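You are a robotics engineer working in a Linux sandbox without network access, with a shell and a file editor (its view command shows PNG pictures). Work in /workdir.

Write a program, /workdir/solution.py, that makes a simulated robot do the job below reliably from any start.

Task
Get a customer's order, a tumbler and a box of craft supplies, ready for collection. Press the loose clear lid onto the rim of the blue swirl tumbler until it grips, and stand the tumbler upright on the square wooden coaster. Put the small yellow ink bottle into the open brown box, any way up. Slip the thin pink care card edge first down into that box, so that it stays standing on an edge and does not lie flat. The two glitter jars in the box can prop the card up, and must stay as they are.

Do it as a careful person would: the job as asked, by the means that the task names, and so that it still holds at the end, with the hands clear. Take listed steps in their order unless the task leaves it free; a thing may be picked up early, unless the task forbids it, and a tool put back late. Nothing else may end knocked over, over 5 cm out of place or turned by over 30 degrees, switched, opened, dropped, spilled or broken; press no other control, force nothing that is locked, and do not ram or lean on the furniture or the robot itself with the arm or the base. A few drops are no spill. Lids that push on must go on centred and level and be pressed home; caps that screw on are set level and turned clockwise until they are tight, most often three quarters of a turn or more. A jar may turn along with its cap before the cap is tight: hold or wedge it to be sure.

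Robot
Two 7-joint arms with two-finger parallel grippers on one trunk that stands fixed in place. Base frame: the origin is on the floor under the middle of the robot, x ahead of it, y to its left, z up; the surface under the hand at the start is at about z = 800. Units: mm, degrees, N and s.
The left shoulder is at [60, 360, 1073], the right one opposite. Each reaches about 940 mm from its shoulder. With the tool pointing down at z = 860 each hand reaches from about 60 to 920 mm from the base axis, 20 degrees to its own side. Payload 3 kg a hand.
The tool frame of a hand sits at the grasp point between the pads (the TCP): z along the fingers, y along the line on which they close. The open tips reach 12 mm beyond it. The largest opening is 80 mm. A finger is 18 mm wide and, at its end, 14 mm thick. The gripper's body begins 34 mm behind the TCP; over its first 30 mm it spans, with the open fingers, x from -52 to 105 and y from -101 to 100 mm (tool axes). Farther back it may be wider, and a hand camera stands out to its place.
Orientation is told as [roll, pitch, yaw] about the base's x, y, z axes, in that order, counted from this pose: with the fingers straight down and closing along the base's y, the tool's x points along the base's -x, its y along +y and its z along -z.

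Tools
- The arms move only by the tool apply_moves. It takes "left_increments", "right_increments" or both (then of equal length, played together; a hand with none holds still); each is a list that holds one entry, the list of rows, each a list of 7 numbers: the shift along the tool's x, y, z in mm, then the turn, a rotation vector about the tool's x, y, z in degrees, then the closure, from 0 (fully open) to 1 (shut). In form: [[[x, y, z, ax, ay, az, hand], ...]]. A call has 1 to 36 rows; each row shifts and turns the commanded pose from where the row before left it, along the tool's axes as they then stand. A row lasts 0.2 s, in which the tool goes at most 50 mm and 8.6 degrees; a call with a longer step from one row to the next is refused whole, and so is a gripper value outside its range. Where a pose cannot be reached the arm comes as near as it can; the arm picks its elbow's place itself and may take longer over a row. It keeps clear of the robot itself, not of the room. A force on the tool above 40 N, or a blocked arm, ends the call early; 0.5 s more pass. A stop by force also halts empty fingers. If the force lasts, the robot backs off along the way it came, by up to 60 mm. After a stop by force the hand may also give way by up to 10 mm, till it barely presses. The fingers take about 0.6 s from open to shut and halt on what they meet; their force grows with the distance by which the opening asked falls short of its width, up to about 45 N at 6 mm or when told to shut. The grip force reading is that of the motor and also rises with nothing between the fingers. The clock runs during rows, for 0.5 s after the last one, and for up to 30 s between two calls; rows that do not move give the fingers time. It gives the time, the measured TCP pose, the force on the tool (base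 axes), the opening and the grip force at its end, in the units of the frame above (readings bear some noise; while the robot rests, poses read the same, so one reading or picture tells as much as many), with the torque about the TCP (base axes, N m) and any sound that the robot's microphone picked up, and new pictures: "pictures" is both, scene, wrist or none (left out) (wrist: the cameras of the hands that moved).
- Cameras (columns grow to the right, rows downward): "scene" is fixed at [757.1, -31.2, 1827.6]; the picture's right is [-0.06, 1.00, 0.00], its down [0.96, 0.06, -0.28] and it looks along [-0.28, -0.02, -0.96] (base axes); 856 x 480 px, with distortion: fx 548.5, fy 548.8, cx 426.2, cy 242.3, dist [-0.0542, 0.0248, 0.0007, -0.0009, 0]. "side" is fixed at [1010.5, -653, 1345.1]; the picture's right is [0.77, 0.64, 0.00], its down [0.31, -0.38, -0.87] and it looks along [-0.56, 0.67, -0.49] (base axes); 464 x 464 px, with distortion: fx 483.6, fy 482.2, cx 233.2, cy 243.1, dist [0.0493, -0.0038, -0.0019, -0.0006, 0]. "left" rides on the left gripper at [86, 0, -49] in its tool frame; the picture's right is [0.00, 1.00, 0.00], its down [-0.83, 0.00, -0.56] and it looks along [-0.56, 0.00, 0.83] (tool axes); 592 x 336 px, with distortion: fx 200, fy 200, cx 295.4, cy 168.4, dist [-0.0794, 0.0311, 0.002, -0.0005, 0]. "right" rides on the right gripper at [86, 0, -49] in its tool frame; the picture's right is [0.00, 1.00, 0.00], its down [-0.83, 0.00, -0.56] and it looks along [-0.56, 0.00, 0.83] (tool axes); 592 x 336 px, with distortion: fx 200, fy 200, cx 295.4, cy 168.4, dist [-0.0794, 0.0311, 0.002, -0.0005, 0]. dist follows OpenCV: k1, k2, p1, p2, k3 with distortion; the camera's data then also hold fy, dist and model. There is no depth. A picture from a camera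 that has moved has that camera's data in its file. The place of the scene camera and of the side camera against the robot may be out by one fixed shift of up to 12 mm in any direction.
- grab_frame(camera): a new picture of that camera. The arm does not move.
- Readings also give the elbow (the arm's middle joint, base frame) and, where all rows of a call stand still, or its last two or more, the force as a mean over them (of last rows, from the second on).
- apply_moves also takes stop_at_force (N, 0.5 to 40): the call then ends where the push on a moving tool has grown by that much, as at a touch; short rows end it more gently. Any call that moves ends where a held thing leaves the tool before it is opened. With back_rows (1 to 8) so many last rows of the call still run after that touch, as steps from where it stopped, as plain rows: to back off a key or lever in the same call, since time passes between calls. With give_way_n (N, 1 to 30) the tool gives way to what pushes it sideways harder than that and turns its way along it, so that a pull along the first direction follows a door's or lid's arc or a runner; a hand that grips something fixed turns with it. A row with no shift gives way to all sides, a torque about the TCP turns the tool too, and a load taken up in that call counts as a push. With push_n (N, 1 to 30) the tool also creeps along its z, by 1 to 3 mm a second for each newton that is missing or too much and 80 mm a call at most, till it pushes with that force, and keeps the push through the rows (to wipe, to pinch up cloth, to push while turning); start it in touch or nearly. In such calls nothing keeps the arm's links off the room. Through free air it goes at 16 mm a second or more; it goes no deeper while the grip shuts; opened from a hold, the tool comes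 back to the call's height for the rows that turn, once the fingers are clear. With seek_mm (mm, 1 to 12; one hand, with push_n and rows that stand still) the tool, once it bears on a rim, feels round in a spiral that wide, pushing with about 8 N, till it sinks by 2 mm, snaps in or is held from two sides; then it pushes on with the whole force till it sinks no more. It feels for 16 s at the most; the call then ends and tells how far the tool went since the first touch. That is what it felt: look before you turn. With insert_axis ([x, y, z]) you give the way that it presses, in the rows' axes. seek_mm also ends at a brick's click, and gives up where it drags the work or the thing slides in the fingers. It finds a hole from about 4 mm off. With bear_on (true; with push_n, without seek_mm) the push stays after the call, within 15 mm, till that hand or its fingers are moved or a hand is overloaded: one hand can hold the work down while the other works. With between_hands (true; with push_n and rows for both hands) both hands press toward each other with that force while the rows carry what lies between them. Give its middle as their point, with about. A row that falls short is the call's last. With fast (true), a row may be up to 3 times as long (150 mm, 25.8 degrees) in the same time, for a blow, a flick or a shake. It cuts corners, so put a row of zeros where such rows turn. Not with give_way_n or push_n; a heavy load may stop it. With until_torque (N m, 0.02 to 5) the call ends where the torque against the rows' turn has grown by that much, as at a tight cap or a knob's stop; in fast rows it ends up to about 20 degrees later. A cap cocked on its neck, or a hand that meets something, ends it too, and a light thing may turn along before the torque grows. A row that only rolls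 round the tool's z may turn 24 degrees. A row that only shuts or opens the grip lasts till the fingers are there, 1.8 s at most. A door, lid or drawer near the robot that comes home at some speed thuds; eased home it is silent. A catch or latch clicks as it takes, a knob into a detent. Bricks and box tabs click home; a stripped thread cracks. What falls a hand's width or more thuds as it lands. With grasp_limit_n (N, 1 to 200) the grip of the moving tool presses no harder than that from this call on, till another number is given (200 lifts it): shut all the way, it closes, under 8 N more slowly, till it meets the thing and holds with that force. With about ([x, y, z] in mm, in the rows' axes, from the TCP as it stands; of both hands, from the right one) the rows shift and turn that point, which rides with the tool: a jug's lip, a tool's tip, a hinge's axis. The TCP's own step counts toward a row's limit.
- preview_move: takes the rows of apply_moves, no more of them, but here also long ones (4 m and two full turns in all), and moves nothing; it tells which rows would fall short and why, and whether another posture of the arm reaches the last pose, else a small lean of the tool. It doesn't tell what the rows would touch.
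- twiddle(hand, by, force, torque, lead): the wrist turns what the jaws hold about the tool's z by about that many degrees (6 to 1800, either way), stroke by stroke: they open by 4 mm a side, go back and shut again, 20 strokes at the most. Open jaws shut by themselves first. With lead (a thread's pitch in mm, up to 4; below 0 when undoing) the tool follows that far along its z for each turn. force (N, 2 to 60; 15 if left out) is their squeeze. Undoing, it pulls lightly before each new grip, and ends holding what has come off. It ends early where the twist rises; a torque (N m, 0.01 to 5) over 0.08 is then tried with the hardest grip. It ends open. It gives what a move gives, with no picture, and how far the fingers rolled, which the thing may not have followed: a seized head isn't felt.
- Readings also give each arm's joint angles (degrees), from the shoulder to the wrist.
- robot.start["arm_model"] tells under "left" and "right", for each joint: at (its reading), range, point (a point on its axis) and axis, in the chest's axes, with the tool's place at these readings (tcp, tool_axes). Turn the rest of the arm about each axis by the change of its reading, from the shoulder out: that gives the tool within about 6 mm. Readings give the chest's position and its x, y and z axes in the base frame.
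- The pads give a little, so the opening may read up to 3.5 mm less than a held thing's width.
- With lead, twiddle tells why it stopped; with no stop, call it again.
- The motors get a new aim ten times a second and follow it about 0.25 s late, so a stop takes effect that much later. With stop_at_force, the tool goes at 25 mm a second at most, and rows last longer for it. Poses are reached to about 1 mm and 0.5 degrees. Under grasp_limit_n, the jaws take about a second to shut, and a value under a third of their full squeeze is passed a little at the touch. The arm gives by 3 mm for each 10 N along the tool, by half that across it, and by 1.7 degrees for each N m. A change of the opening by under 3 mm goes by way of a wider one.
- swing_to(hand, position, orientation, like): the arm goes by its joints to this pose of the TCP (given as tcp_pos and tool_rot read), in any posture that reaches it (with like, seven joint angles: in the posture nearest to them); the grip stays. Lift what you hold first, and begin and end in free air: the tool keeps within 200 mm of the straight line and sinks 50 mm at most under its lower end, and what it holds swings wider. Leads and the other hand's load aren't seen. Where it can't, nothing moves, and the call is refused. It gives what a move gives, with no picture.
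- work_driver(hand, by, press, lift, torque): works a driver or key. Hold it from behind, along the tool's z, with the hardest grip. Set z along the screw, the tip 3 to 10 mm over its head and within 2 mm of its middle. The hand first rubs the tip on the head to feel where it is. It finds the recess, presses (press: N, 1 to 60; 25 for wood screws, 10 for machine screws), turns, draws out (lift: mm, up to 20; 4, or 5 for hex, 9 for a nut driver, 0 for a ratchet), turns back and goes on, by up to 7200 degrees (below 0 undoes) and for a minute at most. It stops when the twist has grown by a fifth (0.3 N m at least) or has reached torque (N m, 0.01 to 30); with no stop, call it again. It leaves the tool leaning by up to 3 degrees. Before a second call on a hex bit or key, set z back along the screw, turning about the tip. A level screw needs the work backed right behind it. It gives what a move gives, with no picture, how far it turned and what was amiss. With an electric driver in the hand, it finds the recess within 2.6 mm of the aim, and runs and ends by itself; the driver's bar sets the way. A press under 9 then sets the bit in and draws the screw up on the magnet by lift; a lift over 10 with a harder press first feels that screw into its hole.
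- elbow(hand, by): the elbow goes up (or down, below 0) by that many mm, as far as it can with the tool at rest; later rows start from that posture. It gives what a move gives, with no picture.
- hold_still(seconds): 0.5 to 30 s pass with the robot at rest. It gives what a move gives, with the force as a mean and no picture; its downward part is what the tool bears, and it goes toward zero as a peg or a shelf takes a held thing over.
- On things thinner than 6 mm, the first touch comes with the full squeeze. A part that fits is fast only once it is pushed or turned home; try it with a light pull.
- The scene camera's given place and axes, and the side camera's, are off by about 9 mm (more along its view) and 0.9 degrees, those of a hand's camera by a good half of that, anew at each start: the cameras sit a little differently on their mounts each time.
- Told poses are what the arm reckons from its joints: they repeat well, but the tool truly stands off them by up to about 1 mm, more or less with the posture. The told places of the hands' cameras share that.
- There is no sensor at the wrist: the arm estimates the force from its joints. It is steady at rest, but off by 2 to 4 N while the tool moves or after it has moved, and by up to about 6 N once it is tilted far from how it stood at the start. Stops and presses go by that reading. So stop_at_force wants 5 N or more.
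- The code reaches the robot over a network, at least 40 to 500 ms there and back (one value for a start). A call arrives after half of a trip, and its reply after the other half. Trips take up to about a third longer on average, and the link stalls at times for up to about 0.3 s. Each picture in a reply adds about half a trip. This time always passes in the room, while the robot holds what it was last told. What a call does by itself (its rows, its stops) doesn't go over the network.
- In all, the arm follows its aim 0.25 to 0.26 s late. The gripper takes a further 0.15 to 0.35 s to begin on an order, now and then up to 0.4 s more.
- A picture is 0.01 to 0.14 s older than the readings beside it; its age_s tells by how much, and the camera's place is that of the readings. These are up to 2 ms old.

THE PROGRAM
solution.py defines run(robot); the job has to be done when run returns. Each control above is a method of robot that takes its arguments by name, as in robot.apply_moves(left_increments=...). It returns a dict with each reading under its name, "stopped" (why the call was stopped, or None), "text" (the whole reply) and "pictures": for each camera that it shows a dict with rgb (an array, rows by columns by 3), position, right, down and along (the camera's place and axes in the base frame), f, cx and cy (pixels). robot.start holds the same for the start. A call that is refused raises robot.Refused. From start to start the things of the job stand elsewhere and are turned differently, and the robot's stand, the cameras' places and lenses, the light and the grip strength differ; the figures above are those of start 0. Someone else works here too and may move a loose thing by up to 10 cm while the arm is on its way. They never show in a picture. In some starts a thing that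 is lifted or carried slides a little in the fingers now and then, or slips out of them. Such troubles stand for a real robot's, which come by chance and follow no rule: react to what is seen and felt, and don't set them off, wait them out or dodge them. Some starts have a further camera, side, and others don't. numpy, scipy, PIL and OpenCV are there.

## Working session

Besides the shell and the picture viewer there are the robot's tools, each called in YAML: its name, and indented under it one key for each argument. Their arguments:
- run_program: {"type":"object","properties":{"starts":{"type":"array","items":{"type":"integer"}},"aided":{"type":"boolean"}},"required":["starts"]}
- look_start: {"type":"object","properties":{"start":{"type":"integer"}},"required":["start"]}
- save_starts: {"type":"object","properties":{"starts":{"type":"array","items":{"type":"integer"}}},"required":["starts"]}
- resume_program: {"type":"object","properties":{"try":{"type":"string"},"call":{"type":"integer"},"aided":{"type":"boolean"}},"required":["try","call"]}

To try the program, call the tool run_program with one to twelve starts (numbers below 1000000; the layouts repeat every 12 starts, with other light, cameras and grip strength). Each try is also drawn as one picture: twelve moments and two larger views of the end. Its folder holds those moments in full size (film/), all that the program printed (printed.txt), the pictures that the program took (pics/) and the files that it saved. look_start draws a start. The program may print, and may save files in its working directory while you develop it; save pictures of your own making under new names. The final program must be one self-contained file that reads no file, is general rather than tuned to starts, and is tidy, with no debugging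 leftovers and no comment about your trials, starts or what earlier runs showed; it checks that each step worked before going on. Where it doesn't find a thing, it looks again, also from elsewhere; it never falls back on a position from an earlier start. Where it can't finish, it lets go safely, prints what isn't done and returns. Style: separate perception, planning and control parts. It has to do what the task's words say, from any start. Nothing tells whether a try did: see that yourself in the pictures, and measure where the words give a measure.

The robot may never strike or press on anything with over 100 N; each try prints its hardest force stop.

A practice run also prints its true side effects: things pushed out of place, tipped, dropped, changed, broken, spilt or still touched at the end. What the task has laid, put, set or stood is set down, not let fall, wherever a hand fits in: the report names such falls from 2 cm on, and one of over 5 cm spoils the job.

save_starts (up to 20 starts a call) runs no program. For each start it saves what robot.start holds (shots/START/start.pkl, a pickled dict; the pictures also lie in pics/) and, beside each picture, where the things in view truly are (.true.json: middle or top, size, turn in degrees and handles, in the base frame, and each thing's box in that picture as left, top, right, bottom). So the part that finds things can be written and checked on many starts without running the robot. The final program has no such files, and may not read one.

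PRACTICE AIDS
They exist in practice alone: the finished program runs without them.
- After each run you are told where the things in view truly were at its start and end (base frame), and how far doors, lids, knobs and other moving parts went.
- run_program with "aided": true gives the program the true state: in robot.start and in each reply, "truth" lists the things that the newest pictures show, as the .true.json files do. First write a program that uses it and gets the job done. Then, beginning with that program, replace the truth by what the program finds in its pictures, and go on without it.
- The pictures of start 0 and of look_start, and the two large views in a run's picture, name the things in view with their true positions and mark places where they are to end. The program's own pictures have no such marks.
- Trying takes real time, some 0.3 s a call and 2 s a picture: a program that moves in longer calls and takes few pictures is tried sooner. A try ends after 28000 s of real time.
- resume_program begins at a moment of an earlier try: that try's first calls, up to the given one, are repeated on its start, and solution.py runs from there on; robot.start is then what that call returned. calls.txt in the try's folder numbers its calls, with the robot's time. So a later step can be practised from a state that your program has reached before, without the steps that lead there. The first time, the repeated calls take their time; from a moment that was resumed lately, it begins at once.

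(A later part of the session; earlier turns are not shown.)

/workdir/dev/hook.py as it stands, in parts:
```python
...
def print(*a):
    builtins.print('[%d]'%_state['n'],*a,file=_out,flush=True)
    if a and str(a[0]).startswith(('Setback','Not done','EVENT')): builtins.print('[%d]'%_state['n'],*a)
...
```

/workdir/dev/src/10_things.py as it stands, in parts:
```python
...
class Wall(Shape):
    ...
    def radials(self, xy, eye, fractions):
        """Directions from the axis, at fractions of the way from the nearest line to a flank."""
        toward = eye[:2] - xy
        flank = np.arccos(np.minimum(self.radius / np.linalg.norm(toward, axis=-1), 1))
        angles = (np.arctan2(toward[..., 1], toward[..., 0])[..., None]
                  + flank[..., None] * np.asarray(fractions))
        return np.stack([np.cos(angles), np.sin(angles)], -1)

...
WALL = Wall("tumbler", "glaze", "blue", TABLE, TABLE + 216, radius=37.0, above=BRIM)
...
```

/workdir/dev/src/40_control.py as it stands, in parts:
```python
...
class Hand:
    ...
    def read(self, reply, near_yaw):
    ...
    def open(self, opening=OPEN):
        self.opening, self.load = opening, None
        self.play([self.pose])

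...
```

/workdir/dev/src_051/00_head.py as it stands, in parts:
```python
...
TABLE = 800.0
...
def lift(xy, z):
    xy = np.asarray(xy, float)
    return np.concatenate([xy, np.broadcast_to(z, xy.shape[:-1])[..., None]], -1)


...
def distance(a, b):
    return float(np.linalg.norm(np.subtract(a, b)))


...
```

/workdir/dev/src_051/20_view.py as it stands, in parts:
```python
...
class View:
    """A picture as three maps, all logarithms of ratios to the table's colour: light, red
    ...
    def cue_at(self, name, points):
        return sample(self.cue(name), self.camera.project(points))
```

run_program:
  starts: [156,157,158,159,160,161,162,163,164,165,166,167]
  aided: true

```text
start 156: the program ran to its end; ended at 368 s after 263 calls; force stops 0; side effects: none; picture: runs/077_start156/film.png
truly, at the start (base frame, mm): blue swirl tumbler middle [591.0, -220.0, 908.0], turned 148.0 degrees; wooden coaster middle [719.0, -238.0, 806.0], turned -3.0 degrees; yellow ink bottle middle [670.0, 240.0, 843.0], turned 0.0 degrees; packing box middle [750.0, 0.0, 844.0], turned -90.0 degrees; care card middle [620.0, -3.0, 801.0], turned -179.0 degrees; gift carton top [750.0, 0.0, 804.0], turned -90.0 degrees; ink bottle cap middle [670.0, 240.0, 873.0], turned 0.0 degrees; lid middle [750.0, 45.0, 887.0], turned -90.0 degrees; lid middle [750.0, -45.0, 887.0], turned -90.0 degrees
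truly, at the end (base frame, mm): blue swirl tumbler middle [718.0, -240.0, 920.0], turned 148.0 degrees; wooden coaster middle [719.0, -238.0, 806.0], turned -3.0 degrees; yellow ink bottle middle [748.0, 94.0, 847.0], turned 0.0 degrees; packing box middle [750.0, 0.0, 844.0], turned -90.0 degrees; care card middle [708.0, -13.0, 866.0], turned -180.0 degrees; gift carton top [750.0, 0.0, 804.0], turned -90.0 degrees; tumbler lid middle [718.0, -240.0, 1030.0], turned -93.0 degrees
truly, parts that move: drive socket turns from 0 (shut) to 360 (open) degrees: 0 at the start, 0 to 0 on the way, 0 at the end; turner switch turns from -12 (shut) to 12 (open) degrees: -12 at the start, -12 to -12 on the way, -12 at the end

start 157: the program ran to its end; ended at 436 s after 258 calls; force stops 0; side effects: none; picture: runs/077_start157/film.png
truly, at the start (base frame, mm): blue swirl tumbler middle [525.0, 62.0, 908.0], turned 29.0 degrees; wooden coaster middle [940.0, -269.0, 806.0], turned -126.0 degrees; yellow ink bottle middle [570.0, 290.0, 843.0], turned 0.0 degrees; packing box middle [650.0, 50.0, 844.0], turned -90.0 degrees; care card middle [470.0, 257.0, 801.0], turned 134.0 degrees; gift carton top [650.0, 50.0, 804.0], turned -90.0 degrees; lid middle [650.0, 5.0, 887.0], turned -90.0 degrees; ink bottle cap middle [570.0, 290.0, 873.0], turned 0.0 degrees; ink bottle cap middle [715.0, -246.0, 873.0], turned -86.0 degrees; ink bottle cap middle [711.0, -301.0, 873.0], turned -71.0 degrees; glitter jar middle [650.0, 5.0, 847.0], turned -90.0 degrees; lid middle [650.0, 95.0, 887.0], turned -90.0 degrees; tumbler lid middle [490.0, -50.0, 807.0], turned -90.0 degrees; white ink bottle middle [715.0, -246.0, 843.0], turned -86.0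 degrees; ink bottle cap middle [710.0, -358.0, 873.0], turned -70.0 degrees; ink bottle cap middle [797.0, -273.0, 873.0], turned -89.0 degrees
truly, at the end (base frame, mm): blue swirl tumbler middle [941.0, -271.0, 920.0], turned -8.0 degrees; wooden coaster middle [940.0, -269.0, 806.0], turned -126.0 degrees; yellow ink bottle middle [648.0, 147.0, 847.0], turned 105.0 degrees; packing box middle [650.0, 50.0, 844.0], turned -90.0 degrees; care card middle [625.0, 50.0, 866.0], turned 0.0 degrees; gift carton top [650.0, 50.0, 804.0], turned -90.0 degrees; ink bottle cap middle [712.0, -476.0, 873.0], turned -106.0 degrees; ink bottle cap middle [713.0, -419.0, 873.0], turned -90.0 degrees; ink bottle cap middle [710.0, -358.0, 873.0], turned -70.0 degrees
truly, parts that move: turner switch turns from -12 (shut) to 12 (open) degrees: -12 at the start, -12 to -12 on the way, -12 at the end; drive socket turns from 0 (shut) to 360 (open) degrees: 0 at the start, 0 to 0 on the way, 0 at the end; dial turns from 0 (shut) to 355 (open) degrees: 0 at the start, 0 to 0 on the way, 0 at the end

start 158: the program ran to its end; ended at 449 s after 274 calls; force stops 0; side effects: none; picture: runs/077_start158/film.png
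truly, at the start (base frame, mm): blue swirl tumbler middle [493.0, -403.0, 908.0], turned 43.0 degrees; wooden coaster middle [544.0, -240.0, 806.0], turned -9.0 degrees; yellow ink bottle middle [620.0, 240.0, 843.0], turned 0.0 degrees; packing box middle [700.0, 0.0, 844.0], turned -90.0 degrees; care card middle [490.0, 187.0, 801.0], turned -97.0 degrees; gift carton top [700.0, 0.0, 804.0], turned -90.0 degrees; ink bottle cap middle [765.0, -296.0, 873.0], turned -86.0 degrees; ink bottle cap middle [761.0, -351.0, 873.0], turned -71.0 degrees; ink bottle cap middle [620.0, 240.0, 873.0], turned 0.0 degrees; lid middle [700.0, 45.0, 887.0], turned -90.0 degrees; ink bottle cap middle [760.0, -408.0, 873.0], turned -70.0 degrees; white ink bottle middle [765.0, -296.0, 843.0], turned -86.0 degrees; ink bottle cap middle [763.0, -469.0, 873.0], turned -90.0 degrees; teal ink bottle middle [761.0, -351.0, 843.0], turned -71.0 degrees; lid middle [700.0, -45.0, 887.0], turned -90.0 degrees; blue ink bottle middle [760.0, -408.0, 843.0], turned -70.0 degrees
truly, at the end (base frame, mm): blue swirl tumbler middle [541.0, -240.0, 920.0], turned 42.0 degrees; wooden coaster middle [544.0, -240.0, 806.0], turned -9.0 degrees; yellow ink bottle middle [700.0, 94.0, 847.0], turned 0.0 degrees; packing box middle [700.0, 0.0, 844.0], turned -90.0 degrees; care card middle [676.0, 9.0, 866.0], turned 5.0 degrees; tumbler lid middle [541.0, -240.0, 1030.0], turned -89.0 degrees
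truly, parts that move: turner switch turns from -12 (shut) to 12 (open) degrees: -12 at the start, -12 to -12 on the way, -12 at the end; drive socket turns from 0 (shut) to 360 (open) degrees: 0 at the start, 0 to 0 on the way, 0 at the end

start 159: the program ran to its end; ended at 299 s after 211 calls; force stops 0; side effects: none; picture: runs/077_start159/film.png
truly, at the start (base frame, mm): blue swirl tumbler middle [546.0, -286.0, 908.0], turned 21.0 degrees; wooden coaster middle [634.0, -449.0, 806.0], turned -140.0 degrees; yellow ink bottle middle [620.0, 190.0, 843.0], turned 0.0 degrees; packing box middle [700.0, -50.0, 844.0], turned -90.0 degrees; care card middle [505.0, 120.0, 801.0], turned 18.0 degrees; gift carton top [700.0, -50.0, 804.0], turned -90.0 degrees; ink bottle cap middle [620.0, 190.0, 873.0], turned 0.0 degrees; lid middle [700.0, -5.0, 887.0], turned -90.0 degrees; ink bottle cap middle [761.0, -401.0, 873.0], turned -71.0 degrees; ink bottle cap middle [765.0, -346.0, 873.0], turned -86.0 degrees; ink bottle cap middle [761.0, -458.0, 873.0], turned -70.0 degrees; glitter jar middle [700.0, -5.0, 847.0], turned -90.0 degrees; lid middle [700.0, -95.0, 887.0], turned -90.0 degrees
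truly, at the end (base frame, mm): blue swirl tumbler middle [634.0, -445.0, 920.0], turned 23.0 degrees; wooden coaster middle [634.0, -449.0, 806.0], turned -140.0 degrees; yellow ink bottle middle [701.0, 44.0, 847.0], turned 0.0 degrees; packing box middle [700.0, -50.0, 844.0], turned -90.0 degrees; care card middle [675.0, -48.0, 866.0], turned -178.0 degrees; gift carton top [700.0, -50.0, 804.0], turned -90.0 degrees; tumbler lid middle [634.0, -444.0, 1030.0], turned -88.0 degrees
truly, parts that move: turner switch turns from -12 (shut) to 12 (open) degrees: -12 at the start, -12 to -12 on the way, -12 at the end; drive socket turns from 0 (shut) to 360 (open) degrees: 0 at the start, 0 to 0 on the way, 0 at the end

start 160: the program ran to its end; ended at 424 s after 307 calls; force stops 0; side effects: none; picture: runs/077_start160/film.png
truly, at the start (base frame, mm): blue swirl tumbler middle [539.0, -324.0, 908.0], turned -177.0 degrees; wooden coaster middle [654.0, -236.0, 806.0], turned -85.0 degrees; yellow ink bottle middle [620.0, 290.0, 843.0], turned 0.0 degrees; packing box middle [700.0, 50.0, 844.0], turned -90.0 degrees; care card middle [560.0, 140.0, 801.0], turned -66.0 degrees; gift carton top [700.0, 50.0, 804.0], turned -90.0 degrees; ink bottle cap middle [761.0, -301.0, 873.0], turned -71.0 degrees; ink bottle cap middle [765.0, -246.0, 873.0], turned -86.0 degrees; ink bottle cap middle [761.0, -358.0, 873.0], turned -70.0 degrees; ink bottle cap middle [620.0, 290.0, 873.0], turned 0.0 degrees; ink bottle cap middle [763.0, -419.0, 873.0], turned -89.0 degrees; lid middle [700.0, 95.0, 887.0], turned -90.0 degrees; teal ink bottle middle [761.0, -301.0, 843.0], turned -71.0 degrees; white ink bottle middle [765.0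, -246.0, 843.0], turned -86.0 degrees; ink bottle cap middle [847.0, -273.0, 873.0], turned -89.0 degrees; blue ink bottle middle [761.0, -358.0, 843.0], turned -70.0 degrees
truly, at the end (base frame, mm): blue swirl tumbler middle [656.0, -237.0, 920.0], turned -177.0 degrees; wooden coaster middle [654.0, -236.0, 806.0], turned -85.0 degrees; yellow ink bottle middle [700.0, 145.0, 847.0], turned 0.0 degrees; packing box middle [700.0, 50.0, 844.0], turned -90.0 degrees; care card middle [676.0, 51.0, 866.0], turned -179.0 degrees; gift carton top [700.0, 50.0, 804.0], turned -90.0 degrees; tumbler lid middle [655.0, -237.0, 1030.0], turned -90.0 degrees
truly, parts that move: drive socket turns from 0 (shut) to 360 (open) degrees: 0 at the start, 0 to 0 on the way, 0 at the end; turner switch turns from -12 (shut) to 12 (open) degrees: -12 at the start, -12 to -12 on the way, -12 at the end
[186] EVENT moved card [560. 140. 801. -66.   0.] [538.  85. 801. -62.   0.]  in left [ 18.1 -55.7  25.6] w 29.7
[188] Setback: the card has been moved.

start 161: the program ran to its end; ended at 558 s after 326 calls; force stops 0; side effects: none; picture: runs/077_start161/film.png
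truly, at the start (base frame, mm): blue swirl tumbler middle [620.0, -150.0, 908.0], turned -90.0 degrees; wooden coaster middle [589.0, -285.0, 806.0], turned -29.0 degrees; yellow ink bottle middle [620.0, 290.0, 843.0], turned 0.0 degrees; packing box middle [700.0, 50.0, 844.0], turned -90.0 degrees; care card middle [519.0, 203.0, 801.0], turned 141.0 degrees; gift carton top [700.0, 50.0, 804.0], turned -90.0 degrees; ink bottle cap middle [620.0, 290.0, 873.0], turned 0.0 degrees; lid middle [700.0, 95.0, 887.0], turned -90.0 degrees; glitter jar middle [700.0, 95.0, 847.0], turned -90.0 degrees; tumbler lid middle [540.0, -50.0, 807.0], turned -90.0 degrees; lid middle [700.0, 5.0, 887.0], turned -90.0 degrees; ink bottle cap middle [765.0, -246.0, 873.0], turned -86.0 degrees; ink bottle cap middle [761.0, -301.0, 873.0], turned -71.0 degrees; turner switch middle [900.0, 354.0, 941.0], turned to -12.0 degrees (shut -12.0, open 12.0)
truly, at the end (base frame, mm): blue swirl tumbler middle [586.0, -286.0, 920.0], turned -90.0 degrees; wooden coaster middle [589.0, -285.0, 806.0], turned -29.0 degrees; yellow ink bottle middle [699.0, 144.0, 847.0], turned 178.0 degrees; packing box middle [700.0, 50.0, 844.0], turned -90.0 degrees; care card middle [675.0, 49.0, 866.0], turned -1.0 degrees; gift carton top [700.0, 50.0, 804.0], turned -90.0 degrees; tumbler lid middle [586.0, -286.0, 1028.0], turned -90.0 degrees
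truly, parts that move: turner switch turns from -12 (shut) to 12 (open) degrees: -12 at the start, -12 to -12 on the way, -12 at the end; drive socket turns from 0 (shut) to 360 (open) degrees: 0 at the start, 0 to 0 on the way, 0 at the end
[151] EVENT None stopped in row 7 (left hand): the held thing left the tool; the commanded pose is now the measured one
[151] Setback: the bottle has slipped out of the hand.

start 162: the program ran to its end; ended at 385 s after 273 calls; force stops 0; side effects: none; picture: runs/077_start162/film.png
truly, at the start (base frame, mm): blue swirl tumbler middle [499.0, -282.0, 908.0], turned -44.0 degrees; wooden coaster middle [650.0, -321.0, 806.0], turned -19.0 degrees; yellow ink bottle middle [620.0, 240.0, 843.0], turned 0.0 degrees; packing box middle [700.0, 0.0, 844.0], turned -90.0 degrees; care card middle [508.0, 241.0, 801.0], turned 143.0 degrees; gift carton top [700.0, 0.0, 804.0], turned -90.0 degrees; ink bottle cap middle [620.0, 240.0, 873.0], turned 0.0 degrees; ink bottle cap middle [765.0, -296.0, 873.0], turned -86.0 degrees; ink bottle cap middle [761.0, -351.0, 873.0], turned -71.0 degrees; ink bottle cap middle [760.0, -408.0, 873.0], turned -70.0 degrees; lid middle [700.0, 45.0, 887.0], turned -90.0 degrees; lid middle [700.0, -45.0, 887.0], turned -90.0 degrees; ink bottle cap middle [847.0, -323.0, 873.0], turned -89.0 degrees; white ink bottle middle [765.0, -296.0, 843.0], turned -86.0 degrees; ink bottle cap middle [763.0, -469.0, 873.0], turned -90.0 degrees; teal ink bottle middle [761.0, -351.0, 843.0], turned -71.0 degrees
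truly, at the end (base frame, mm): blue swirl tumbler middle [649.0, -322.0, 920.0], turned -45.0 degrees; wooden coaster middle [650.0, -321.0, 806.0], turned -19.0 degrees; yellow ink bottle middle [701.0, 94.0, 847.0], turned 0.0 degrees; packing box middle [700.0, 0.0, 844.0], turned -90.0 degrees; care card middle [675.0, 0.0, 866.0], turned 0.0 degrees; tumbler lid middle [649.0, -322.0, 1030.0], turned -84.0 degrees
truly, parts that move: turner switch turns from -12 (shut) to 12 (open) degrees: -12 at the start, -12 to -12 on the way, -12 at the end; drive socket turns from 0 (shut) to 360 (open) degrees: 0 at the start, 0 to 0 on the way, 0 at the end

start 163: the program ran to its end; ended at 420 s after 257 calls; force stops 0; side effects: none; picture: runs/077_start163/film.png
truly, at the start (base frame, mm): blue swirl tumbler middle [592.0, -340.0, 908.0], turned -3.0 degrees; wooden coaster middle [714.0, -461.0, 806.0], turned -164.0 degrees; yellow ink bottle middle [670.0, 190.0, 843.0], turned 0.0 degrees; packing box middle [750.0, -50.0, 844.0], turned -90.0 degrees; care card middle [552.0, 242.0, 801.0], turned -30.0 degrees; gift carton top [750.0, -50.0, 804.0], turned -90.0 degrees; tumbler lid middle [590.0, -150.0, 807.0], turned -90.0 degrees; lid middle [750.0, -95.0, 887.0], turned -90.0 degrees; ink bottle cap middle [815.0, -346.0, 873.0], turned -86.0 degrees; ink bottle cap middle [811.0, -401.0, 873.0], turned -71.0 degrees
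truly, at the end (base frame, mm): blue swirl tumbler middle [713.0, -463.0, 920.0], turned -4.0 degrees; wooden coaster middle [714.0, -461.0, 806.0], turned -164.0 degrees; yellow ink bottle middle [751.0, 43.0, 847.0], turned 0.0 degrees; packing box middle [750.0, -50.0, 844.0], turned -90.0 degrees; care card middle [709.0, -51.0, 866.0], turned 0.0 degrees; gift carton top [750.0, -50.0, 804.0], turned -90.0 degrees; tumbler lid middle [713.0, -462.0, 1030.0], turned -90.0 degrees
truly, parts that move: turner switch turns from -12 (shut) to 12 (open) degrees: -12 at the start, -12 to -12 on the way, -12 at the end; drive socket turns from 0 (shut) to 360 (open) degrees: 0 at the start, 0 to 0 on the way, 0 at the end

start 164: the program ran to its end; ended at 1104 s after 568 calls; force stops 0; side effects: done tumbler tipped; done tumbler was dropped, not set down; blue swirl tumbler was let fall 7 cm into its place; picture: runs/077_start164/film.png
truly, at the start (base frame, mm): blue swirl tumbler middle [522.0, -212.0, 908.0], turned 37.0 degrees; wooden coaster middle [657.0, -447.0, 806.0], turned -123.0 degrees; yellow ink bottle middle [620.0, 240.0, 843.0], turned 0.0 degrees; packing box middle [700.0, 0.0, 844.0], turned -90.0 degrees; care card middle [513.0, 231.0, 801.0], turned -47.0 degrees; gift carton top [700.0, 0.0, 804.0], turned -90.0 degrees; lid middle [700.0, 45.0, 887.0], turned -90.0 degrees; ink bottle cap middle [620.0, 240.0, 873.0], turned 0.0 degrees; lid middle [700.0, -45.0, 887.0], turned -90.0 degrees; glitter jar middle [700.0, 45.0, 847.0], turned -90.0 degrees; glitter jar middle [700.0, -45.0, 847.0], turned -90.0 degrees; tumbler lid middle [540.0, -100.0, 807.0], turned -90.0 degrees; ink bottle cap middle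 [761.0, -351.0, 873.0], turned -71.0 degrees; turner arm middle [900.0, 95.0, 896.0], turned 90.0 degrees; ink bottle cap middle [765.0, -296.0, 873.0], turned -86.0 degrees; ink bottle cap middle [760.0, -408.0, 873.0], turned -70.0 degrees
truly, at the end (base frame, mm): blue swirl tumbler middle [468.0, -331.0, 836.0], turned 61.0 degrees; wooden coaster middle [657.0, -447.0, 806.0], turned -123.0 degrees; yellow ink bottle middle [701.0, 93.0, 847.0], turned 0.0 degrees; packing box middle [700.0, 0.0, 844.0], turned -90.0 degrees; care card middle [675.0, -1.0, 866.0], turned 179.0 degrees
truly, parts that move: turner switch turns from -12 (shut) to 12 (open) degrees: -12 at the start, -12 to -12 on the way, -12 at the end; drive socket turns from 0 (shut) to 360 (open) degrees: 0 at the start, 0 to 0 on the way, 0 at the end
[110] EVENT pop None
[110] Setback: the lid has come loose.
[160] Setback: the tumbler is nowhere to be seen.
[205] Setback: the tumbler is nowhere to be seen.
[250] Setback: the tumbler is nowhere to be seen.
[295] Setback: the tumbler is nowhere to be seen.
[340] Setback: the tumbler is nowhere to be seen.
[385] Setback: the tumbler is nowhere to be seen.
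[430] Setback: the tumbler is nowhere to be seen.
[430] Not done: standing the tumbler on the coaster.

start 165: the program ran to its end; ended at 332 s after 237 calls; force stops 0; side effects: none; picture: runs/077_start165/film.png
truly, at the start (base frame, mm): blue swirl tumbler middle [560.0, -326.0, 908.0], turned 163.0 degrees; wooden coaster middle [478.0, -192.0, 806.0], turned -122.0 degrees; yellow ink bottle middle [570.0, 290.0, 843.0], turned 0.0 degrees; packing box middle [650.0, 50.0, 844.0], turned -90.0 degrees; care card middle [472.0, 180.0, 801.0], turned -93.0 degrees; gift carton top [650.0, 50.0, 804.0], turned -90.0 degrees; lid middle [650.0, 95.0, 887.0], turned -90.0 degrees; ink bottle cap middle [570.0, 290.0, 873.0], turned 0.0 degrees; lid middle [650.0, 5.0, 887.0], turned -90.0 degrees; glitter jar middle [650.0, 95.0, 847.0], turned -90.0 degrees; turner switch middle [850.0, 354.0, 941.0], turned to -12.0 degrees (shut -12.0, open 12.0); glitter jar middle [650.0, 5.0, 847.0], turned -90.0 degrees; drive socket middle [850.0, 303.0, 896.0], turned to 0.0 degrees (shut 0.0, open 360.0); turner arm middle [850.0, 145.0, 896.0], turned 90.0 degrees; ink bottle cap middle [711.0, -301.0, 873.0], turned -71.0 degrees; ink bottle cap middle [715.0, -246.0, 873.0], turned -86.0 degrees
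truly, at the end (base frame, mm): blue swirl tumbler middle [476.0, -191.0, 920.0], turned 163.0 degrees; wooden coaster middle [478.0, -192.0, 806.0], turned -122.0 degrees; yellow ink bottle middle [649.0, 144.0, 847.0], turned 0.0 degrees; packing box middle [650.0, 50.0, 844.0], turned -90.0 degrees; care card middle [625.0, 50.0, 866.0], turned 0.0 degrees; gift carton top [650.0, 50.0, 804.0], turned -90.0 degrees; tumbler lid middle [476.0, -191.0, 1030.0], turned -103.0 degrees; ink bottle cap middle [712.0, -476.0, 873.0], turned -106.0 degrees; ink bottle cap middle [713.0, -419.0, 873.0], turned -90.0 degrees
truly, parts that move: turner switch turns from -12 (shut) to 12 (open) degrees: -12 at the start, -12 to -12 on the way, -12 at the end; drive socket turns from 0 (shut) to 360 (open) degrees: 0 at the start, 0 to 0 on the way, 0 at the end

start 166: the program ran to its end; ended at 383 s after 291 calls; force stops 0; side effects: none; picture: runs/077_start166/film.png
truly, at the start (base frame, mm): blue swirl tumbler middle [540.0, -373.0, 908.0], turned -26.0 degrees; wooden coaster middle [547.0, -171.0, 806.0], turned 93.0 degrees; yellow ink bottle middle [620.0, 290.0, 843.0], turned 0.0 degrees; packing box middle [700.0, 50.0, 844.0], turned -90.0 degrees; care card middle [552.0, 122.0, 801.0], turned -45.0 degrees; gift carton top [700.0, 50.0, 804.0], turned -90.0 degrees; lid middle [700.0, 95.0, 887.0], turned -90.0 degrees; ink bottle cap middle [620.0, 290.0, 873.0], turned 0.0 degrees; lid middle [700.0, 5.0, 887.0], turned -90.0 degrees; ink bottle cap middle [761.0, -301.0, 873.0], turned -71.0 degrees; ink bottle cap middle [765.0, -246.0, 873.0], turned -86.0 degrees; ink bottle cap middle [761.0, -358.0, 873.0],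 turned -70.0 degrees; tumbler lid middle [540.0, -50.0, 807.0], turned -90.0 degrees; glitter jar middle [700.0, 95.0, 847.0], turned -90.0 degrees; ink bottle cap middle [763.0, -419.0, 873.0], turned -89.0 degrees; teal ink bottle middle [761.0, -301.0, 843.0], turned -71.0 degrees
truly, at the end (base frame, mm): blue swirl tumbler middle [545.0, -171.0, 920.0], turned -26.0 degrees; wooden coaster middle [547.0, -171.0, 806.0], turned 93.0 degrees; yellow ink bottle middle [702.0, 146.0, 847.0], turned 104.0 degrees; packing box middle [700.0, 50.0, 844.0], turned -90.0 degrees; care card middle [675.0, 47.0, 865.0], turned 178.0 degrees; tumbler lid middle [545.0, -171.0, 1030.0], turned -90.0 degrees
truly, parts that move: turner switch turns from -12 (shut) to 12 (open) degrees: -12 at the start, -12 to -12 on the way, -12 at the end; drive socket turns from 0 (shut) to 360 (open) degrees: 0 at the start, 0 to 0 on the way, 0 at the end

start 167: the program ran to its end; ended at 826 s after 578 calls; force stops 0; side effects: none; picture: runs/077_start167/film.png
truly, at the start (base frame, mm): blue swirl tumbler middle [679.0, -314.0, 908.0], turned 75.0 degrees; wooden coaster middle [602.0, -178.0, 806.0], turned -155.0 degrees; yellow ink bottle middle [620.0, 290.0, 843.0], turned 0.0 degrees; packing box middle [700.0, 50.0, 844.0], turned -90.0 degrees; care card middle [570.0, 119.0, 801.0], turned 107.0 degrees; gift carton top [700.0, 50.0, 804.0], turned -90.0 degrees; ink bottle cap middle [620.0, 290.0, 873.0], turned 0.0 degrees; ink bottle cap middle [761.0, -301.0, 873.0], turned -71.0 degrees; ink bottle cap middle [765.0, -246.0, 873.0], turned -86.0 degrees; ink bottle cap middle [761.0, -358.0, 873.0], turned -70.0 degrees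; lid middle [700.0, 95.0, 887.0], turned -90.0 degrees; ink bottle cap middle [763.0, -419.0, 873.0], turned -89.0 degrees; teal ink bottle middle [761.0, -301.0, 843.0], turned -71.0 degrees; ink bottle cap middle [847.0, -273.0, 873.0], turned -89.0 degrees; white ink bottle middle [765.0, -246.0, 843.0], turned -86.0 degrees; blue ink bottle middle [761.0, -358.0, 843.0], turned -70.0 degrees
truly, at the end (base frame, mm): blue swirl tumbler middle [602.0, -173.0, 920.0], turned 77.0 degrees; wooden coaster middle [602.0, -173.0, 806.0], turned -154.0 degrees; yellow ink bottle middle [701.0, 146.0, 847.0], turned 105.0 degrees; packing box middle [700.0, 50.0, 844.0], turned -90.0 degrees; care card middle [675.0, 47.0, 865.0], turned 178.0 degrees; gift carton top [700.0, 50.0, 804.0], turned -90.0 degrees; tumbler lid middle [602.0, -173.0, 1030.0], turned -102.0 degrees
truly, parts that move: turner switch turns from -12 (shut) to 12 (open) degrees: -12 at the start, -12 to -12 on the way, -12 at the end; drive socket turns from 0 (shut) to 360 (open) degrees: 0 at the start, 0 to 0 on the way, 0 at the end
[94] EVENT thud stopped in row 15 (right hand): the held thing left the tool; the commanded pose is now the measured one
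[94] Setback: the lid has slipped out of the hand.
[104] Setback: the fingers did not meet the lid.
[177] EVENT None stopped in row 7 (right hand): the held thing left the tool; the commanded pose is now the measured one
[177] Setback: the lid has slipped out of the hand.
[187] Setback: the fingers did not meet the lid.
[260] Setback: the right hand did not get hold of the lid.
```

```bash
cd /workdir; awk -F'[][]' '$2>=88 && $2<=125' runs/077_start164/trace.txt | cut -c1-200; echo; awk -F'[][]' '$2>=70 && $2<=110' runs/077_start167/trace.txt | cut -c1-170; sed -n 104,114p runs/077_start164/calls.txt
```

```text
[88]        apply_moves stopped: stopped in row 14 (left hand): the force on the tool changed by as much as was asked; the commanded pose now lies on the row's line, as far along as the tool got heard
[88] press height 0.7000000000000455 ['snap']
[89] pressed [-0.7 -0.5  9.7] ['snap']
[93]    at right [ 442.2 -210.1 1070.9   -0.4    0.1    0.1] [  5. -25.  15. 143.   7.  61.  16.]
[95]    see tumbler glaze 1016.0 (array([ 522.4, -213.5,    0. ]), 'q 0.67', 'err', array([ 0.4, -1.5]))
[95] tumbler off the coaster's middle 268.478079802826
[96]    at right [ 646.  -452.2  972.1    0.    -0.1   -0.3] [ -8.  14.  -1. 116.   0.  50.  -9.]
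[98]    see coaster wood 812.0 (array([ 656. , -447.8,   56.2]), 'q 0.99', 'err', array([-1. , -0.8]))
[99]    at right [ 588.  -331.7 1132.4   -0.1   -0.3    0.1] [ -2.  -6.   5. 116.   0.  69.   3.]
[101] way free True
[102]    at right [ 442.  -212.8 1071.2    0.1    0.2   -0. ] [  6. -25.  14. 143.   7.  61.  16.]
[104]    see tumbler glaze 1016.0 (array([ 522.7, -213.8,    0. ]), 'q 0.67', 'err', array([ 0.7, -1.8]))
[107]       true lid [ 522. -214. 1018.  -90.    0.]  in right [  0.7   0.1 -18.4] w 73.4
[109]       true tumbler [ 521. -219.  928.   37.    2.]  in right [  1.4  -4.5 111.1] w 74.2
[109]       true lid [ 521. -214. 1037.  -90.    2.]  in right [1.4 0.5 2.1] w 74.2
[110]       true tumbler [ 473. -323.  837.   59.   90.] 
[110]       true lid [ 655. -447. 1039.  -91.    3.]  in right [0.9 0.4 1.8] w 74.2
[110]        apply_moves stopped: None heard: pop
[110] EVENT pop None
[110] Setback: the lid has come loose.
[111]       true tumbler [ 467. -334.  837.   60.   90.] 
[112]       true tumbler [ 469. -330.  836.   60.   90.] 
[112] wall share 0.017529260367155075
[113]       true lid [ 654. -448. 1078.  -91.    3.]  in right [ 1.7 -0.6  2.4] w 74.2
[114]       true lid [536. -50. 849. -90.   2.]  in right [ 1.5 -0.6  1.6] w 74.2
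[114]    at right [537.5 -49.4 850.6   0.2   0.    0.4] [ 16.  24.  17. 123. -12.  34.  41.]
[115]       true lid [537. -49. 813. -90.   2.]  in right [0.9 0.2 2.1] w 74.2
[116]       true lid [536. -49. 807. -91.   0.]  in right [1.9 0.3 8.1] w 79.9
[124]    pick tumbler 3 False true [ 468. -331.  836.   61.   90.]
[125]    at right [ 655.8 -386.9 1099.5   -0.1    0.2   -0.1] [  2.   7.  -5. 105.   1.  68.  -3.]

[70]    at right [ 678.9 -313.3 1071.7   -0.1    0.4   -0.2] [-11.  13.  16. 102.  -4.  66.   7.]
[72]    see tumbler black 1017.0 (array([ 679.5, -314.3,    0. ]), 'q 1.00', 'err', array([ 0.5, -0.3]))
[73]    at right [540.5 -50.6 946.4   0.1  -0.1   0. ] [  3.  15.  31. 121. -11.  46.  40.]
[75]    see lid smoky 815.0 (array([540.4, -50.6,   0. ]), 'q 0.80', 'err', array([ 0.4, -0.6]))
[79]    refit lid [ 1.2 -0.4 -0. ] q 0.83 shown 1.00 borne 0.83 err [ 1.6 -1. ]
[93]       true lid [540. -51. 828. -90.   0.]  in right [-0.1  0.3  7.2] w 73.9
[94]       true lid [ 638. -252.  809.  -75.    4.] 
[94]        apply_moves stopped: stopped in row 15 (right hand): the held thing left the tool; the commanded pose is now the measured one heard: thud
[94] EVENT thud stopped in row 15 (right hand): the held thing left the tool; the commanded pose is now the measured one
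[94] Setback: the lid has slipped out of the hand.
[97]    at right [ 679.5 -314.7 1073.3   -0.1    0.2    0. ] [-14.  14.  20. 102.  -5.  66.   8.]
[102]    at right [ 599.  -313.8 1071.9   -0.4    0.1    0.1] [-15.  -1.  20. 120.   0.  62.   5.]
[104]    see tumbler glaze 1016.0 (array([ 680.4, -315.5,    0. ]), 'q 0.67', 'err', array([ 1.4, -1.5]))
[104] Setback: the fingers did not meet the lid.
[109]    at left [ 700.8   50.7 1048.     0.     0.1   -0.3] [19. 31.  9. 78. -5. 71. 28.]
104 169.3 s grab_frame
105 171.5 s apply_moves
106 174.5 s apply_moves
107 176.4 s apply_moves
108 177.6 s apply_moves
109 179.4 s apply_moves
110 182.4 s apply_moves
111 183.4 s apply_moves
112 183.6 s grab_frame
113 185.2 s apply_moves
114 189.1 s apply_moves
```

```bash
cd /workdir; cat > dev/t_tslide.py <<'EOF'
import re,glob
for f in sorted(glob.glob('/workdir/runs/0[2-7]*/trace.txt')):
    L=open(f).read().split('\n'); seq=[]
    for l in L:
        m=re.match(r'\[(\d+)\]\s+true tumbler \[(.*?)\]\s*(?:in (\w+) \[(.*?)\] w ([\d.]+))?',l)
        if m:
            t=[float(x) for x in m[2].split()]
            r=[float(x) for x in m[4].split()] if m[4] else None
            seq.append((int(m[1]),t,r,m[5]))
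    zs=[(n,round(r[2]),w,round(t[2]),round(t[4])) if r else (n,'-',None,round(t[2]),round(t[4])) for n,t,r,w in seq if t[2]>912 or t[4]>3]
    if not zs: continue
    vals=[z[1] for z in zs if z[1]!='-' and z[2] and float(z[2])<77]
    odd=any(z[1]=='-' for z in zs[:3]) or (vals and (max(vals)-min(vals)>3 or (max(vals)>96)))
    print(f.split('/')[-2], 'ODD' if odd else 'ok', zs[:5] if odd else (vals[:1],[z[2] for z in zs[:3]]))
EOF
python dev/t_tslide.py | cut -c1-210 | grep -c ok;  python dev/t_tslide.py | cut -c1-210 | grep ODD; python dev/t_tslide.py | grep ok | tail -22
```

```text
77
025_start25 ODD [(109, -40, '71.7', 939, 0), (110, -88, '71.1', 933, 0), (113, -91, '71.7', 921, 1), (114, -93, '80.1', 920, 0)]
025_start41 ODD [(98, 110, '74.3', 920, 3), (99, 111, '74.3', 921, 2), (104, '-', None, 920, 0)]
025_start48 ODD [(99, 104, '72.8', 926, 0), (100, 104, '72.8', 926, 0), (103, 104, '72.8', 920, 0)]
025_start52 ODD [(97, 105, '72.4', 924, 1), (98, 104, '72.4', 926, 1), (101, 104, '72.4', 921, 1), (102, 105, '79.9', 920, 0), (103, '-', None, 920, 0)]
026_start53 ODD [(188, 107, '73.5', 932, 0), (189, 108, '73.5', 932, 0), (192, 108, '80.0', 920, 0)]
026_start56 ODD [(188, 92, '73.4', 947, 0), (189, '-', None, 912, 12), (231, 91, '73.4', 948, 0), (232, 91, '73.4', 948, 0), (235, 91, '73.4', 920, 0)]
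026_start58 ODD [(197, 92, '71.8', 948, 0), (198, 115, '79.9', 924, 9), (200, '-', None, 920, 0), (235, 91, '71.8', 948, 0), (236, 91, '71.8', 948, 1)]
032_start50 ODD [(83, '-', None, 921, 2), (84, '-', None, 920, 0), (89, '-', None, 922, 3), (92, '-', None, 920, 0), (103, '-', None, 920, 0)]
036_start71 ODD [(124, 104, '71.6', 935, 0), (125, 104, '71.6', 935, 0), (128, 103, '71.6', 921, 0), (129, 104, '80.0', 920, 0)]
036_start73 ODD [(112, -85, '71.6', 946, 0), (113, -26, '71.6', 948, 0), (116, -76, '71.6', 920, 0)]
041_start71 ODD [(125, 104, '71.4', 935, 0), (126, 104, '71.6', 935, 0), (129, 104, '71.6', 920, 0)]
042_start102 ODD [(115, 106, '74.2', 932, 3), (116, 106, '74.2', 933, 4), (119, 106, '74.2', 922, 3), (120, 105, '80.0', 922, 3), (121, 105, '80.0', 922, 3)]
042_start105 ODD [(142, 90, '73.0', 949, 0), (143, 108, '72.0', 932, 15), (146, 107, '72.0', 933, 15), (147, 107, '80.0', 932, 18), (148, '-', None, 711, 153)]
042_start109 ODD [(152, 6, '71.6', 948, 0), (153, -85, '71.6', 948, 0), (156, -79, '71.6', 920, 0)]
049_start121 ODD [(112, 2, '71.5', 947, 0), (113, -13, '71.5', 945, 0), (116, -4, '71.5', 920, 0)]
069_start2004 ODD [(147, 102, '73.0', 936, 0), (148, 103, '73.0', 978, 0), (152, 103, '73.0', 979, 0)]
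072_start2004 ODD [(17, 121, '72.3', 928, 0)]
077_start157 ODD [(122, 0, '71.5', 948, 0), (123, -19, '71.5', 950, 0), (126, -66, '71.5', 920, 0)]
077_start159 ODD [(104, 104, '72.5', 934, 0), (105, 104, '72.5', 934, 0), (108, 104, '72.5', 920, 0), (111, 104, '79.9', 920, 0)]
077_start164 ODD [(109, 111, '74.2', 928, 2), (110, '-', None, 837, 90), (111, '-', None, 837, 90), (112, '-', None, 836, 90)]
049_start131 ok ([92], ['71.8', '71.8', '71.8'])
052_start2004 ok ([92], ['73.1', '73.1', '73.1'])
052_start2007 ok ([91], ['72.8', '72.8', '72.8'])
052_start2010 ok ([91], ['73.0', '73.0', '73.0'])
052_start2012 ok ([91], ['73.5', '73.5', '73.5'])
066_start146 ok ([92], ['73.4', '73.4', '73.4'])
066_start148 ok ([90], ['72.6', '72.6', '72.4'])
067_start146 ok ([91], ['73.2', '73.2', '73.2'])
068_start146 ok ([93], ['73.2', '73.2', '73.2'])
073_start2004 ok ([92], ['72.6', '72.2', '72.2'])
074_start105 ok ([92], ['73.0', '73.0', '73.0'])
075_start105 ok ([92], ['73.0', '73.0', '73.0'])
076_start105 ok ([91], ['73.0', '73.0', '73.0'])
077_start156 ok ([92], ['72.9', '72.9', '72.9'])
077_start158 ok ([92], ['73.2', '73.2', '73.2'])
077_start160 ok ([92], ['72.2', '72.2', '72.2'])
077_start161 ok ([91], ['73.4', '73.4', '73.4'])
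077_start162 ok ([91], ['73.0', '73.0', '73.0'])
077_start163 ok ([91], ['72.5', '72.5', '72.5'])
077_start165 ok ([91], ['73.4', '73.4', '73.4'])
077_start166 ok ([92], ['71.8', '71.8', '71.8'])
077_start167 ok ([92], ['72.4', '71.6', '71.6'])
```

```bash
cd /workdir/dev; cat load.py; cat > t_sag.py <<'EOF'
from load import *
import glob,sys
def wall_top(view, xy, top):
    arc = xy + WALL.radius * WALL.radials(xy, view.camera.position, np.linspace(-0.7, 0.7, 15))
    heights = top + np.arange(12, -45, -1.0)
    g = view.cue_at(CUE, np.array([lift(arc, z) for z in heights]))
    prof=np.nanmean(g,axis=1)
    step=prof[6:]-prof[:-6]
    return heights[3:-3], step, prof
ims=[]
for f in sorted(glob.glob('/workdir/runs/0[3-7]*/views.pkl')):
    V=pickle.load(open(f,'rb'))
    for v in V:
        if v.get('refit') and v['shape']=='coaster' and 'tumbler' in v['true']:
            t=v['true']['tumbler']
            if t[2]<915 or distance(t[:2],v['last'][:2])>20: continue
            p=dict(v['pic']); p['rgb']=cv2.imdecode(p.pop('png'),1)
            view=View(p); view.camera.position=v['position']; view.camera.axes=v['axes']
            out=[]
            for CUE in ('glaze','blue'):
                h,s,prof=wall_top(view,t[:2],TABLE+12+27+216)
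                i=np.nanargmax(s); out.append(f'{CUE} err {h[i]-(t[2]+108):5.1f} step {s[i]:.2f}')
            print(f.split('/')[-2],'sag %.0f'%(TABLE+12+27+108-t[2]),out)
            if '077' in f: ims.append(p['rgb'][...,::-1])
ims=ims[:12]
while len(ims)%3: ims.append(ims[0]*0)
cv2.imwrite('m.png',cv2.resize(np.vstack([np.hstack(ims[i:i+3]) for i in range(0,len(ims),3)]),None,fx=.75,fy=.75))
EOF
python t_sag.py 2>&1 | grep -v Warn | awk '{print}' | cut -c1-110 | tail -75
```

```text
from data import *
import os
for f in sorted(glob.glob('/workdir/dev/src/*.py')): exec(compile(open(f).read(),f,'exec'))
np.set_printoptions(precision=2,suppress=True,linewidth=200)
LAY=layouts()
def draw(v,shape,place,im=None,col=(0,255,0)):
    im=v.camera.picture['rgb'].copy() if im is None else im
    p,n=shape.outline(np.array(place,float),48); z=np.where(np.sum(n*(v.camera.position[:2]-p),1)>0,shape.low,shape.top)
    for u in v.camera.project(lift(p,z)): cv2.circle(im,tuple(np.int32(np.round(u))),0,col,1)
    return im
def pic(path):
    d=json.load(open(path[:-4]+'.json')); d['rgb']=cv2.imread(path)[...,::-1].copy(); return d
  prof=np.nanmean(g,axis=1)
036_start65 sag -2 ['glaze err   1.0 step 1.40', 'blue err   2.0 step 0.61']
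036_start66 sag 0 ['glaze err  -1.0 step 1.76', 'blue err  -2.0 step 0.70']
036_start67 sag -2 ['glaze err  -4.0 step 2.28', 'blue err  -1.0 step 0.99']
036_start68 sag -2 ['glaze err  -2.0 step 2.41', 'blue err  -2.0 step 0.94']
036_start69 sag 0 ['glaze err  -2.0 step 2.26', 'blue err  -4.0 step 0.88']
036_start70 sag 0 ['glaze err   1.0 step 1.79', 'blue err   2.0 step 0.78']
036_start71 sag 12 ['glaze err   2.0 step 2.40', 'blue err   1.0 step 0.83']
036_start72 sag -1 ['glaze err  -3.0 step 1.79', 'blue err  -3.0 step 0.84']
036_start72 sag -1 ['glaze err  -2.0 step 1.86', 'blue err  -2.0 step 0.85']
036_start72 sag -2 ['glaze err  -2.0 step 1.93', 'blue err  -2.0 step 0.89']
036_start72 sag -2 ['glaze err  -2.0 step 2.14', 'blue err  -2.0 step 0.95']
036_start72 sag -2 ['glaze err  -2.0 step 1.97', 'blue err  -1.0 step 0.93']
036_start72 sag -2 ['glaze err  -1.0 step 2.06', 'blue err  -1.0 step 0.92']
036_start73 sag -1 ['glaze err  -4.0 step 0.12', 'blue err   8.0 step 0.00']
036_start74 sag -2 ['glaze err   1.0 step 2.24', 'blue err   1.0 step 0.88']
036_start75 sag 0 ['glaze err  -2.0 step 1.87', 'blue err  -2.0 step 0.78']
036_start76 sag 0 ['glaze err  -1.0 step 2.07', 'blue err  -1.0 step 0.86']
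041_start66 sag 1 ['glaze err  -2.0 step 1.70', 'blue err  -3.0 step 0.67']
041_start71 sag 12 ['glaze err   1.0 step 2.20', 'blue err  -1.0 step 0.81']
041_start72 sag -1 ['glaze err  -1.0 step 2.01', 'blue err  -1.0 step 0.85']
041_start74 sag 0 ['glaze err   1.0 step 2.27', 'blue err   1.0 step 0.88']
041_start76 sag 0 ['glaze err  -2.0 step 2.15', 'blue err  -3.0 step 0.90']
042_start100 sag -2 ['glaze err  -5.0 step 2.30', 'blue err  -4.0 step 0.88']
042_start101 sag -1 ['glaze err   0.0 step 1.16', 'blue err   2.0 step 0.71']
042_start102 sag 14 ['glaze err   0.0 step 0.68', 'blue err  -1.0 step 0.39']
042_start102 sag -1 ['glaze err  -2.0 step 2.20', 'blue err  -2.0 step 0.97']
042_start103 sag -2 ['glaze err  -3.0 step 2.26', 'blue err   0.0 step 0.96']
042_start104 sag 0 ['glaze err  -1.0 step 2.57', 'blue err  -3.0 step 0.98']
042_start106 sag -1 ['glaze err  -1.0 step 1.86', 'blue err  -2.0 step 0.87']
042_start107 sag 0 ['glaze err  -1.0 step 2.34', 'blue err  -2.0 step 0.93']
042_start108 sag 1 ['glaze err  -2.0 step 2.49', 'blue err  -4.0 step 0.98']
042_start109 sag -1 ['glaze err  -6.0 step 1.61', 'blue err  -7.0 step 0.49']
042_start110 sag -1 ['glaze err   2.0 step 2.11', 'blue err   0.0 step 0.97']
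042_start111 sag 0 ['glaze err  -1.0 step 2.33', 'blue err  -3.0 step 0.94']
045_start105 sag -1 ['glaze err  -3.0 step 2.13', 'blue err  -3.0 step 0.87']
046_start105 sag -1 ['glaze err  -1.0 step 2.22', 'blue err  -2.0 step 0.92']
048_start105 sag -1 ['glaze err  -2.0 step 2.13', 'blue err  -4.0 step 0.86']
049_start120 sag -2 ['glaze err  -2.0 step 2.55', 'blue err  -3.0 step 0.98']
049_start121 sag 2 ['glaze err  -3.0 step 1.00', 'blue err  -3.0 step 0.13']
049_start122 sag 0 ['glaze err   0.0 step 1.77', 'blue err  -1.0 step 0.71']
049_start123 sag 1 ['glaze err  -1.0 step 2.12', 'blue err  -3.0 step 0.85']
049_start124 sag 0 ['glaze err  -4.0 step 2.27', 'blue err  -4.0 step 0.86']
049_start125 sag -1 ['glaze err   2.0 step 1.28', 'blue err   2.0 step 0.54']
049_start126 sag 0 ['glaze err  -1.0 step 1.71', 'blue err   1.0 step 0.74']
049_start127 sag 0 ['glaze err  -2.0 step 2.08', 'blue err  -2.0 step 0.98']
049_start128 sag -2 ['glaze err  -2.0 step 2.48', 'blue err  -3.0 step 1.00']
049_start129 sag 0 ['glaze err  -1.0 step 2.03', 'blue err  -3.0 step 0.83']
049_start130 sag 0 ['glaze err  -1.0 step 1.82', 'blue err  -2.0 step 0.83']
049_start131 sag 1 ['glaze err   2.0 step 2.43', 'blue err   1.0 step 0.92']
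052_start2004 sag 0 ['glaze err  -3.0 step 2.26', 'blue err  -5.0 step 0.96']
052_start2007 sag -2 ['glaze err  -3.0 step 1.97', 'blue err  -3.0 step 0.85']
052_start2010 sag 0 ['glaze err  -1.0 step 1.81', 'blue err  -2.0 step 0.81']
052_start2012 sag -1 ['glaze err  -3.0 step 2.30', 'blue err  -3.0 step 0.95']
066_start146 sag 0 ['glaze err  -1.0 step 2.29', 'blue err  -1.0 step 0.96']
066_start148 sag 0 ['glaze err  -2.0 step 2.29', 'blue err  -2.0 step 0.90']
067_start146 sag 0 ['glaze err   0.0 step 2.11', 'blue err   0.0 step 0.94']
068_start146 sag -1 ['glaze err  -2.0 step 2.17', 'blue err  -1.0 step 0.95']
073_start2004 sag 0 ['glaze err  -4.0 step 2.20', 'blue err  -3.0 step 0.93']
074_start105 sag 0 ['glaze err  -2.0 step 2.13', 'blue err  -2.0 step 0.91']
075_start105 sag 0 ['glaze err  -2.0 step 2.19', 'blue err  -3.0 step 0.92']
076_start105 sag -1 ['glaze err  -2.0 step 2.21', 'blue err  -4.0 step 0.91']
077_start156 sag 0 ['glaze err  -2.0 step 2.47', 'blue err  -4.0 step 0.98']
077_start157 sag -2 ['glaze err   4.0 step 1.18', 'blue err   4.0 step 0.24']
077_start158 sag 0 ['glaze err   1.0 step 2.13', 'blue err   1.0 step 0.80']
077_start159 sag 12 ['glaze err  -1.0 step 2.19', 'blue err  -3.0 step 0.88']
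077_start160 sag 1 ['glaze err  -2.0 step 2.19', 'blue err  -2.0 step 0.85']
077_start161 sag -1 ['glaze err   1.0 step 1.12', 'blue err   4.0 step 0.61']
077_start162 sag -1 ['glaze err  -2.0 step 1.78', 'blue err  -1.0 step 0.79']
077_start163 sag -1 ['glaze err  -2.0 step 2.15', 'blue err  -1.0 step 0.98']
077_start165 sag -2 ['glaze err  -3.0 step 2.08', 'blue err  -4.0 step 0.84']
077_start166 sag 0 ['glaze err   0.0 step 1.78', 'blue err   0.0 step 0.67']
077_start167 sag 0 ['glaze err   0.0 step 2.35', 'blue err  -1.0 step 0.86']
```

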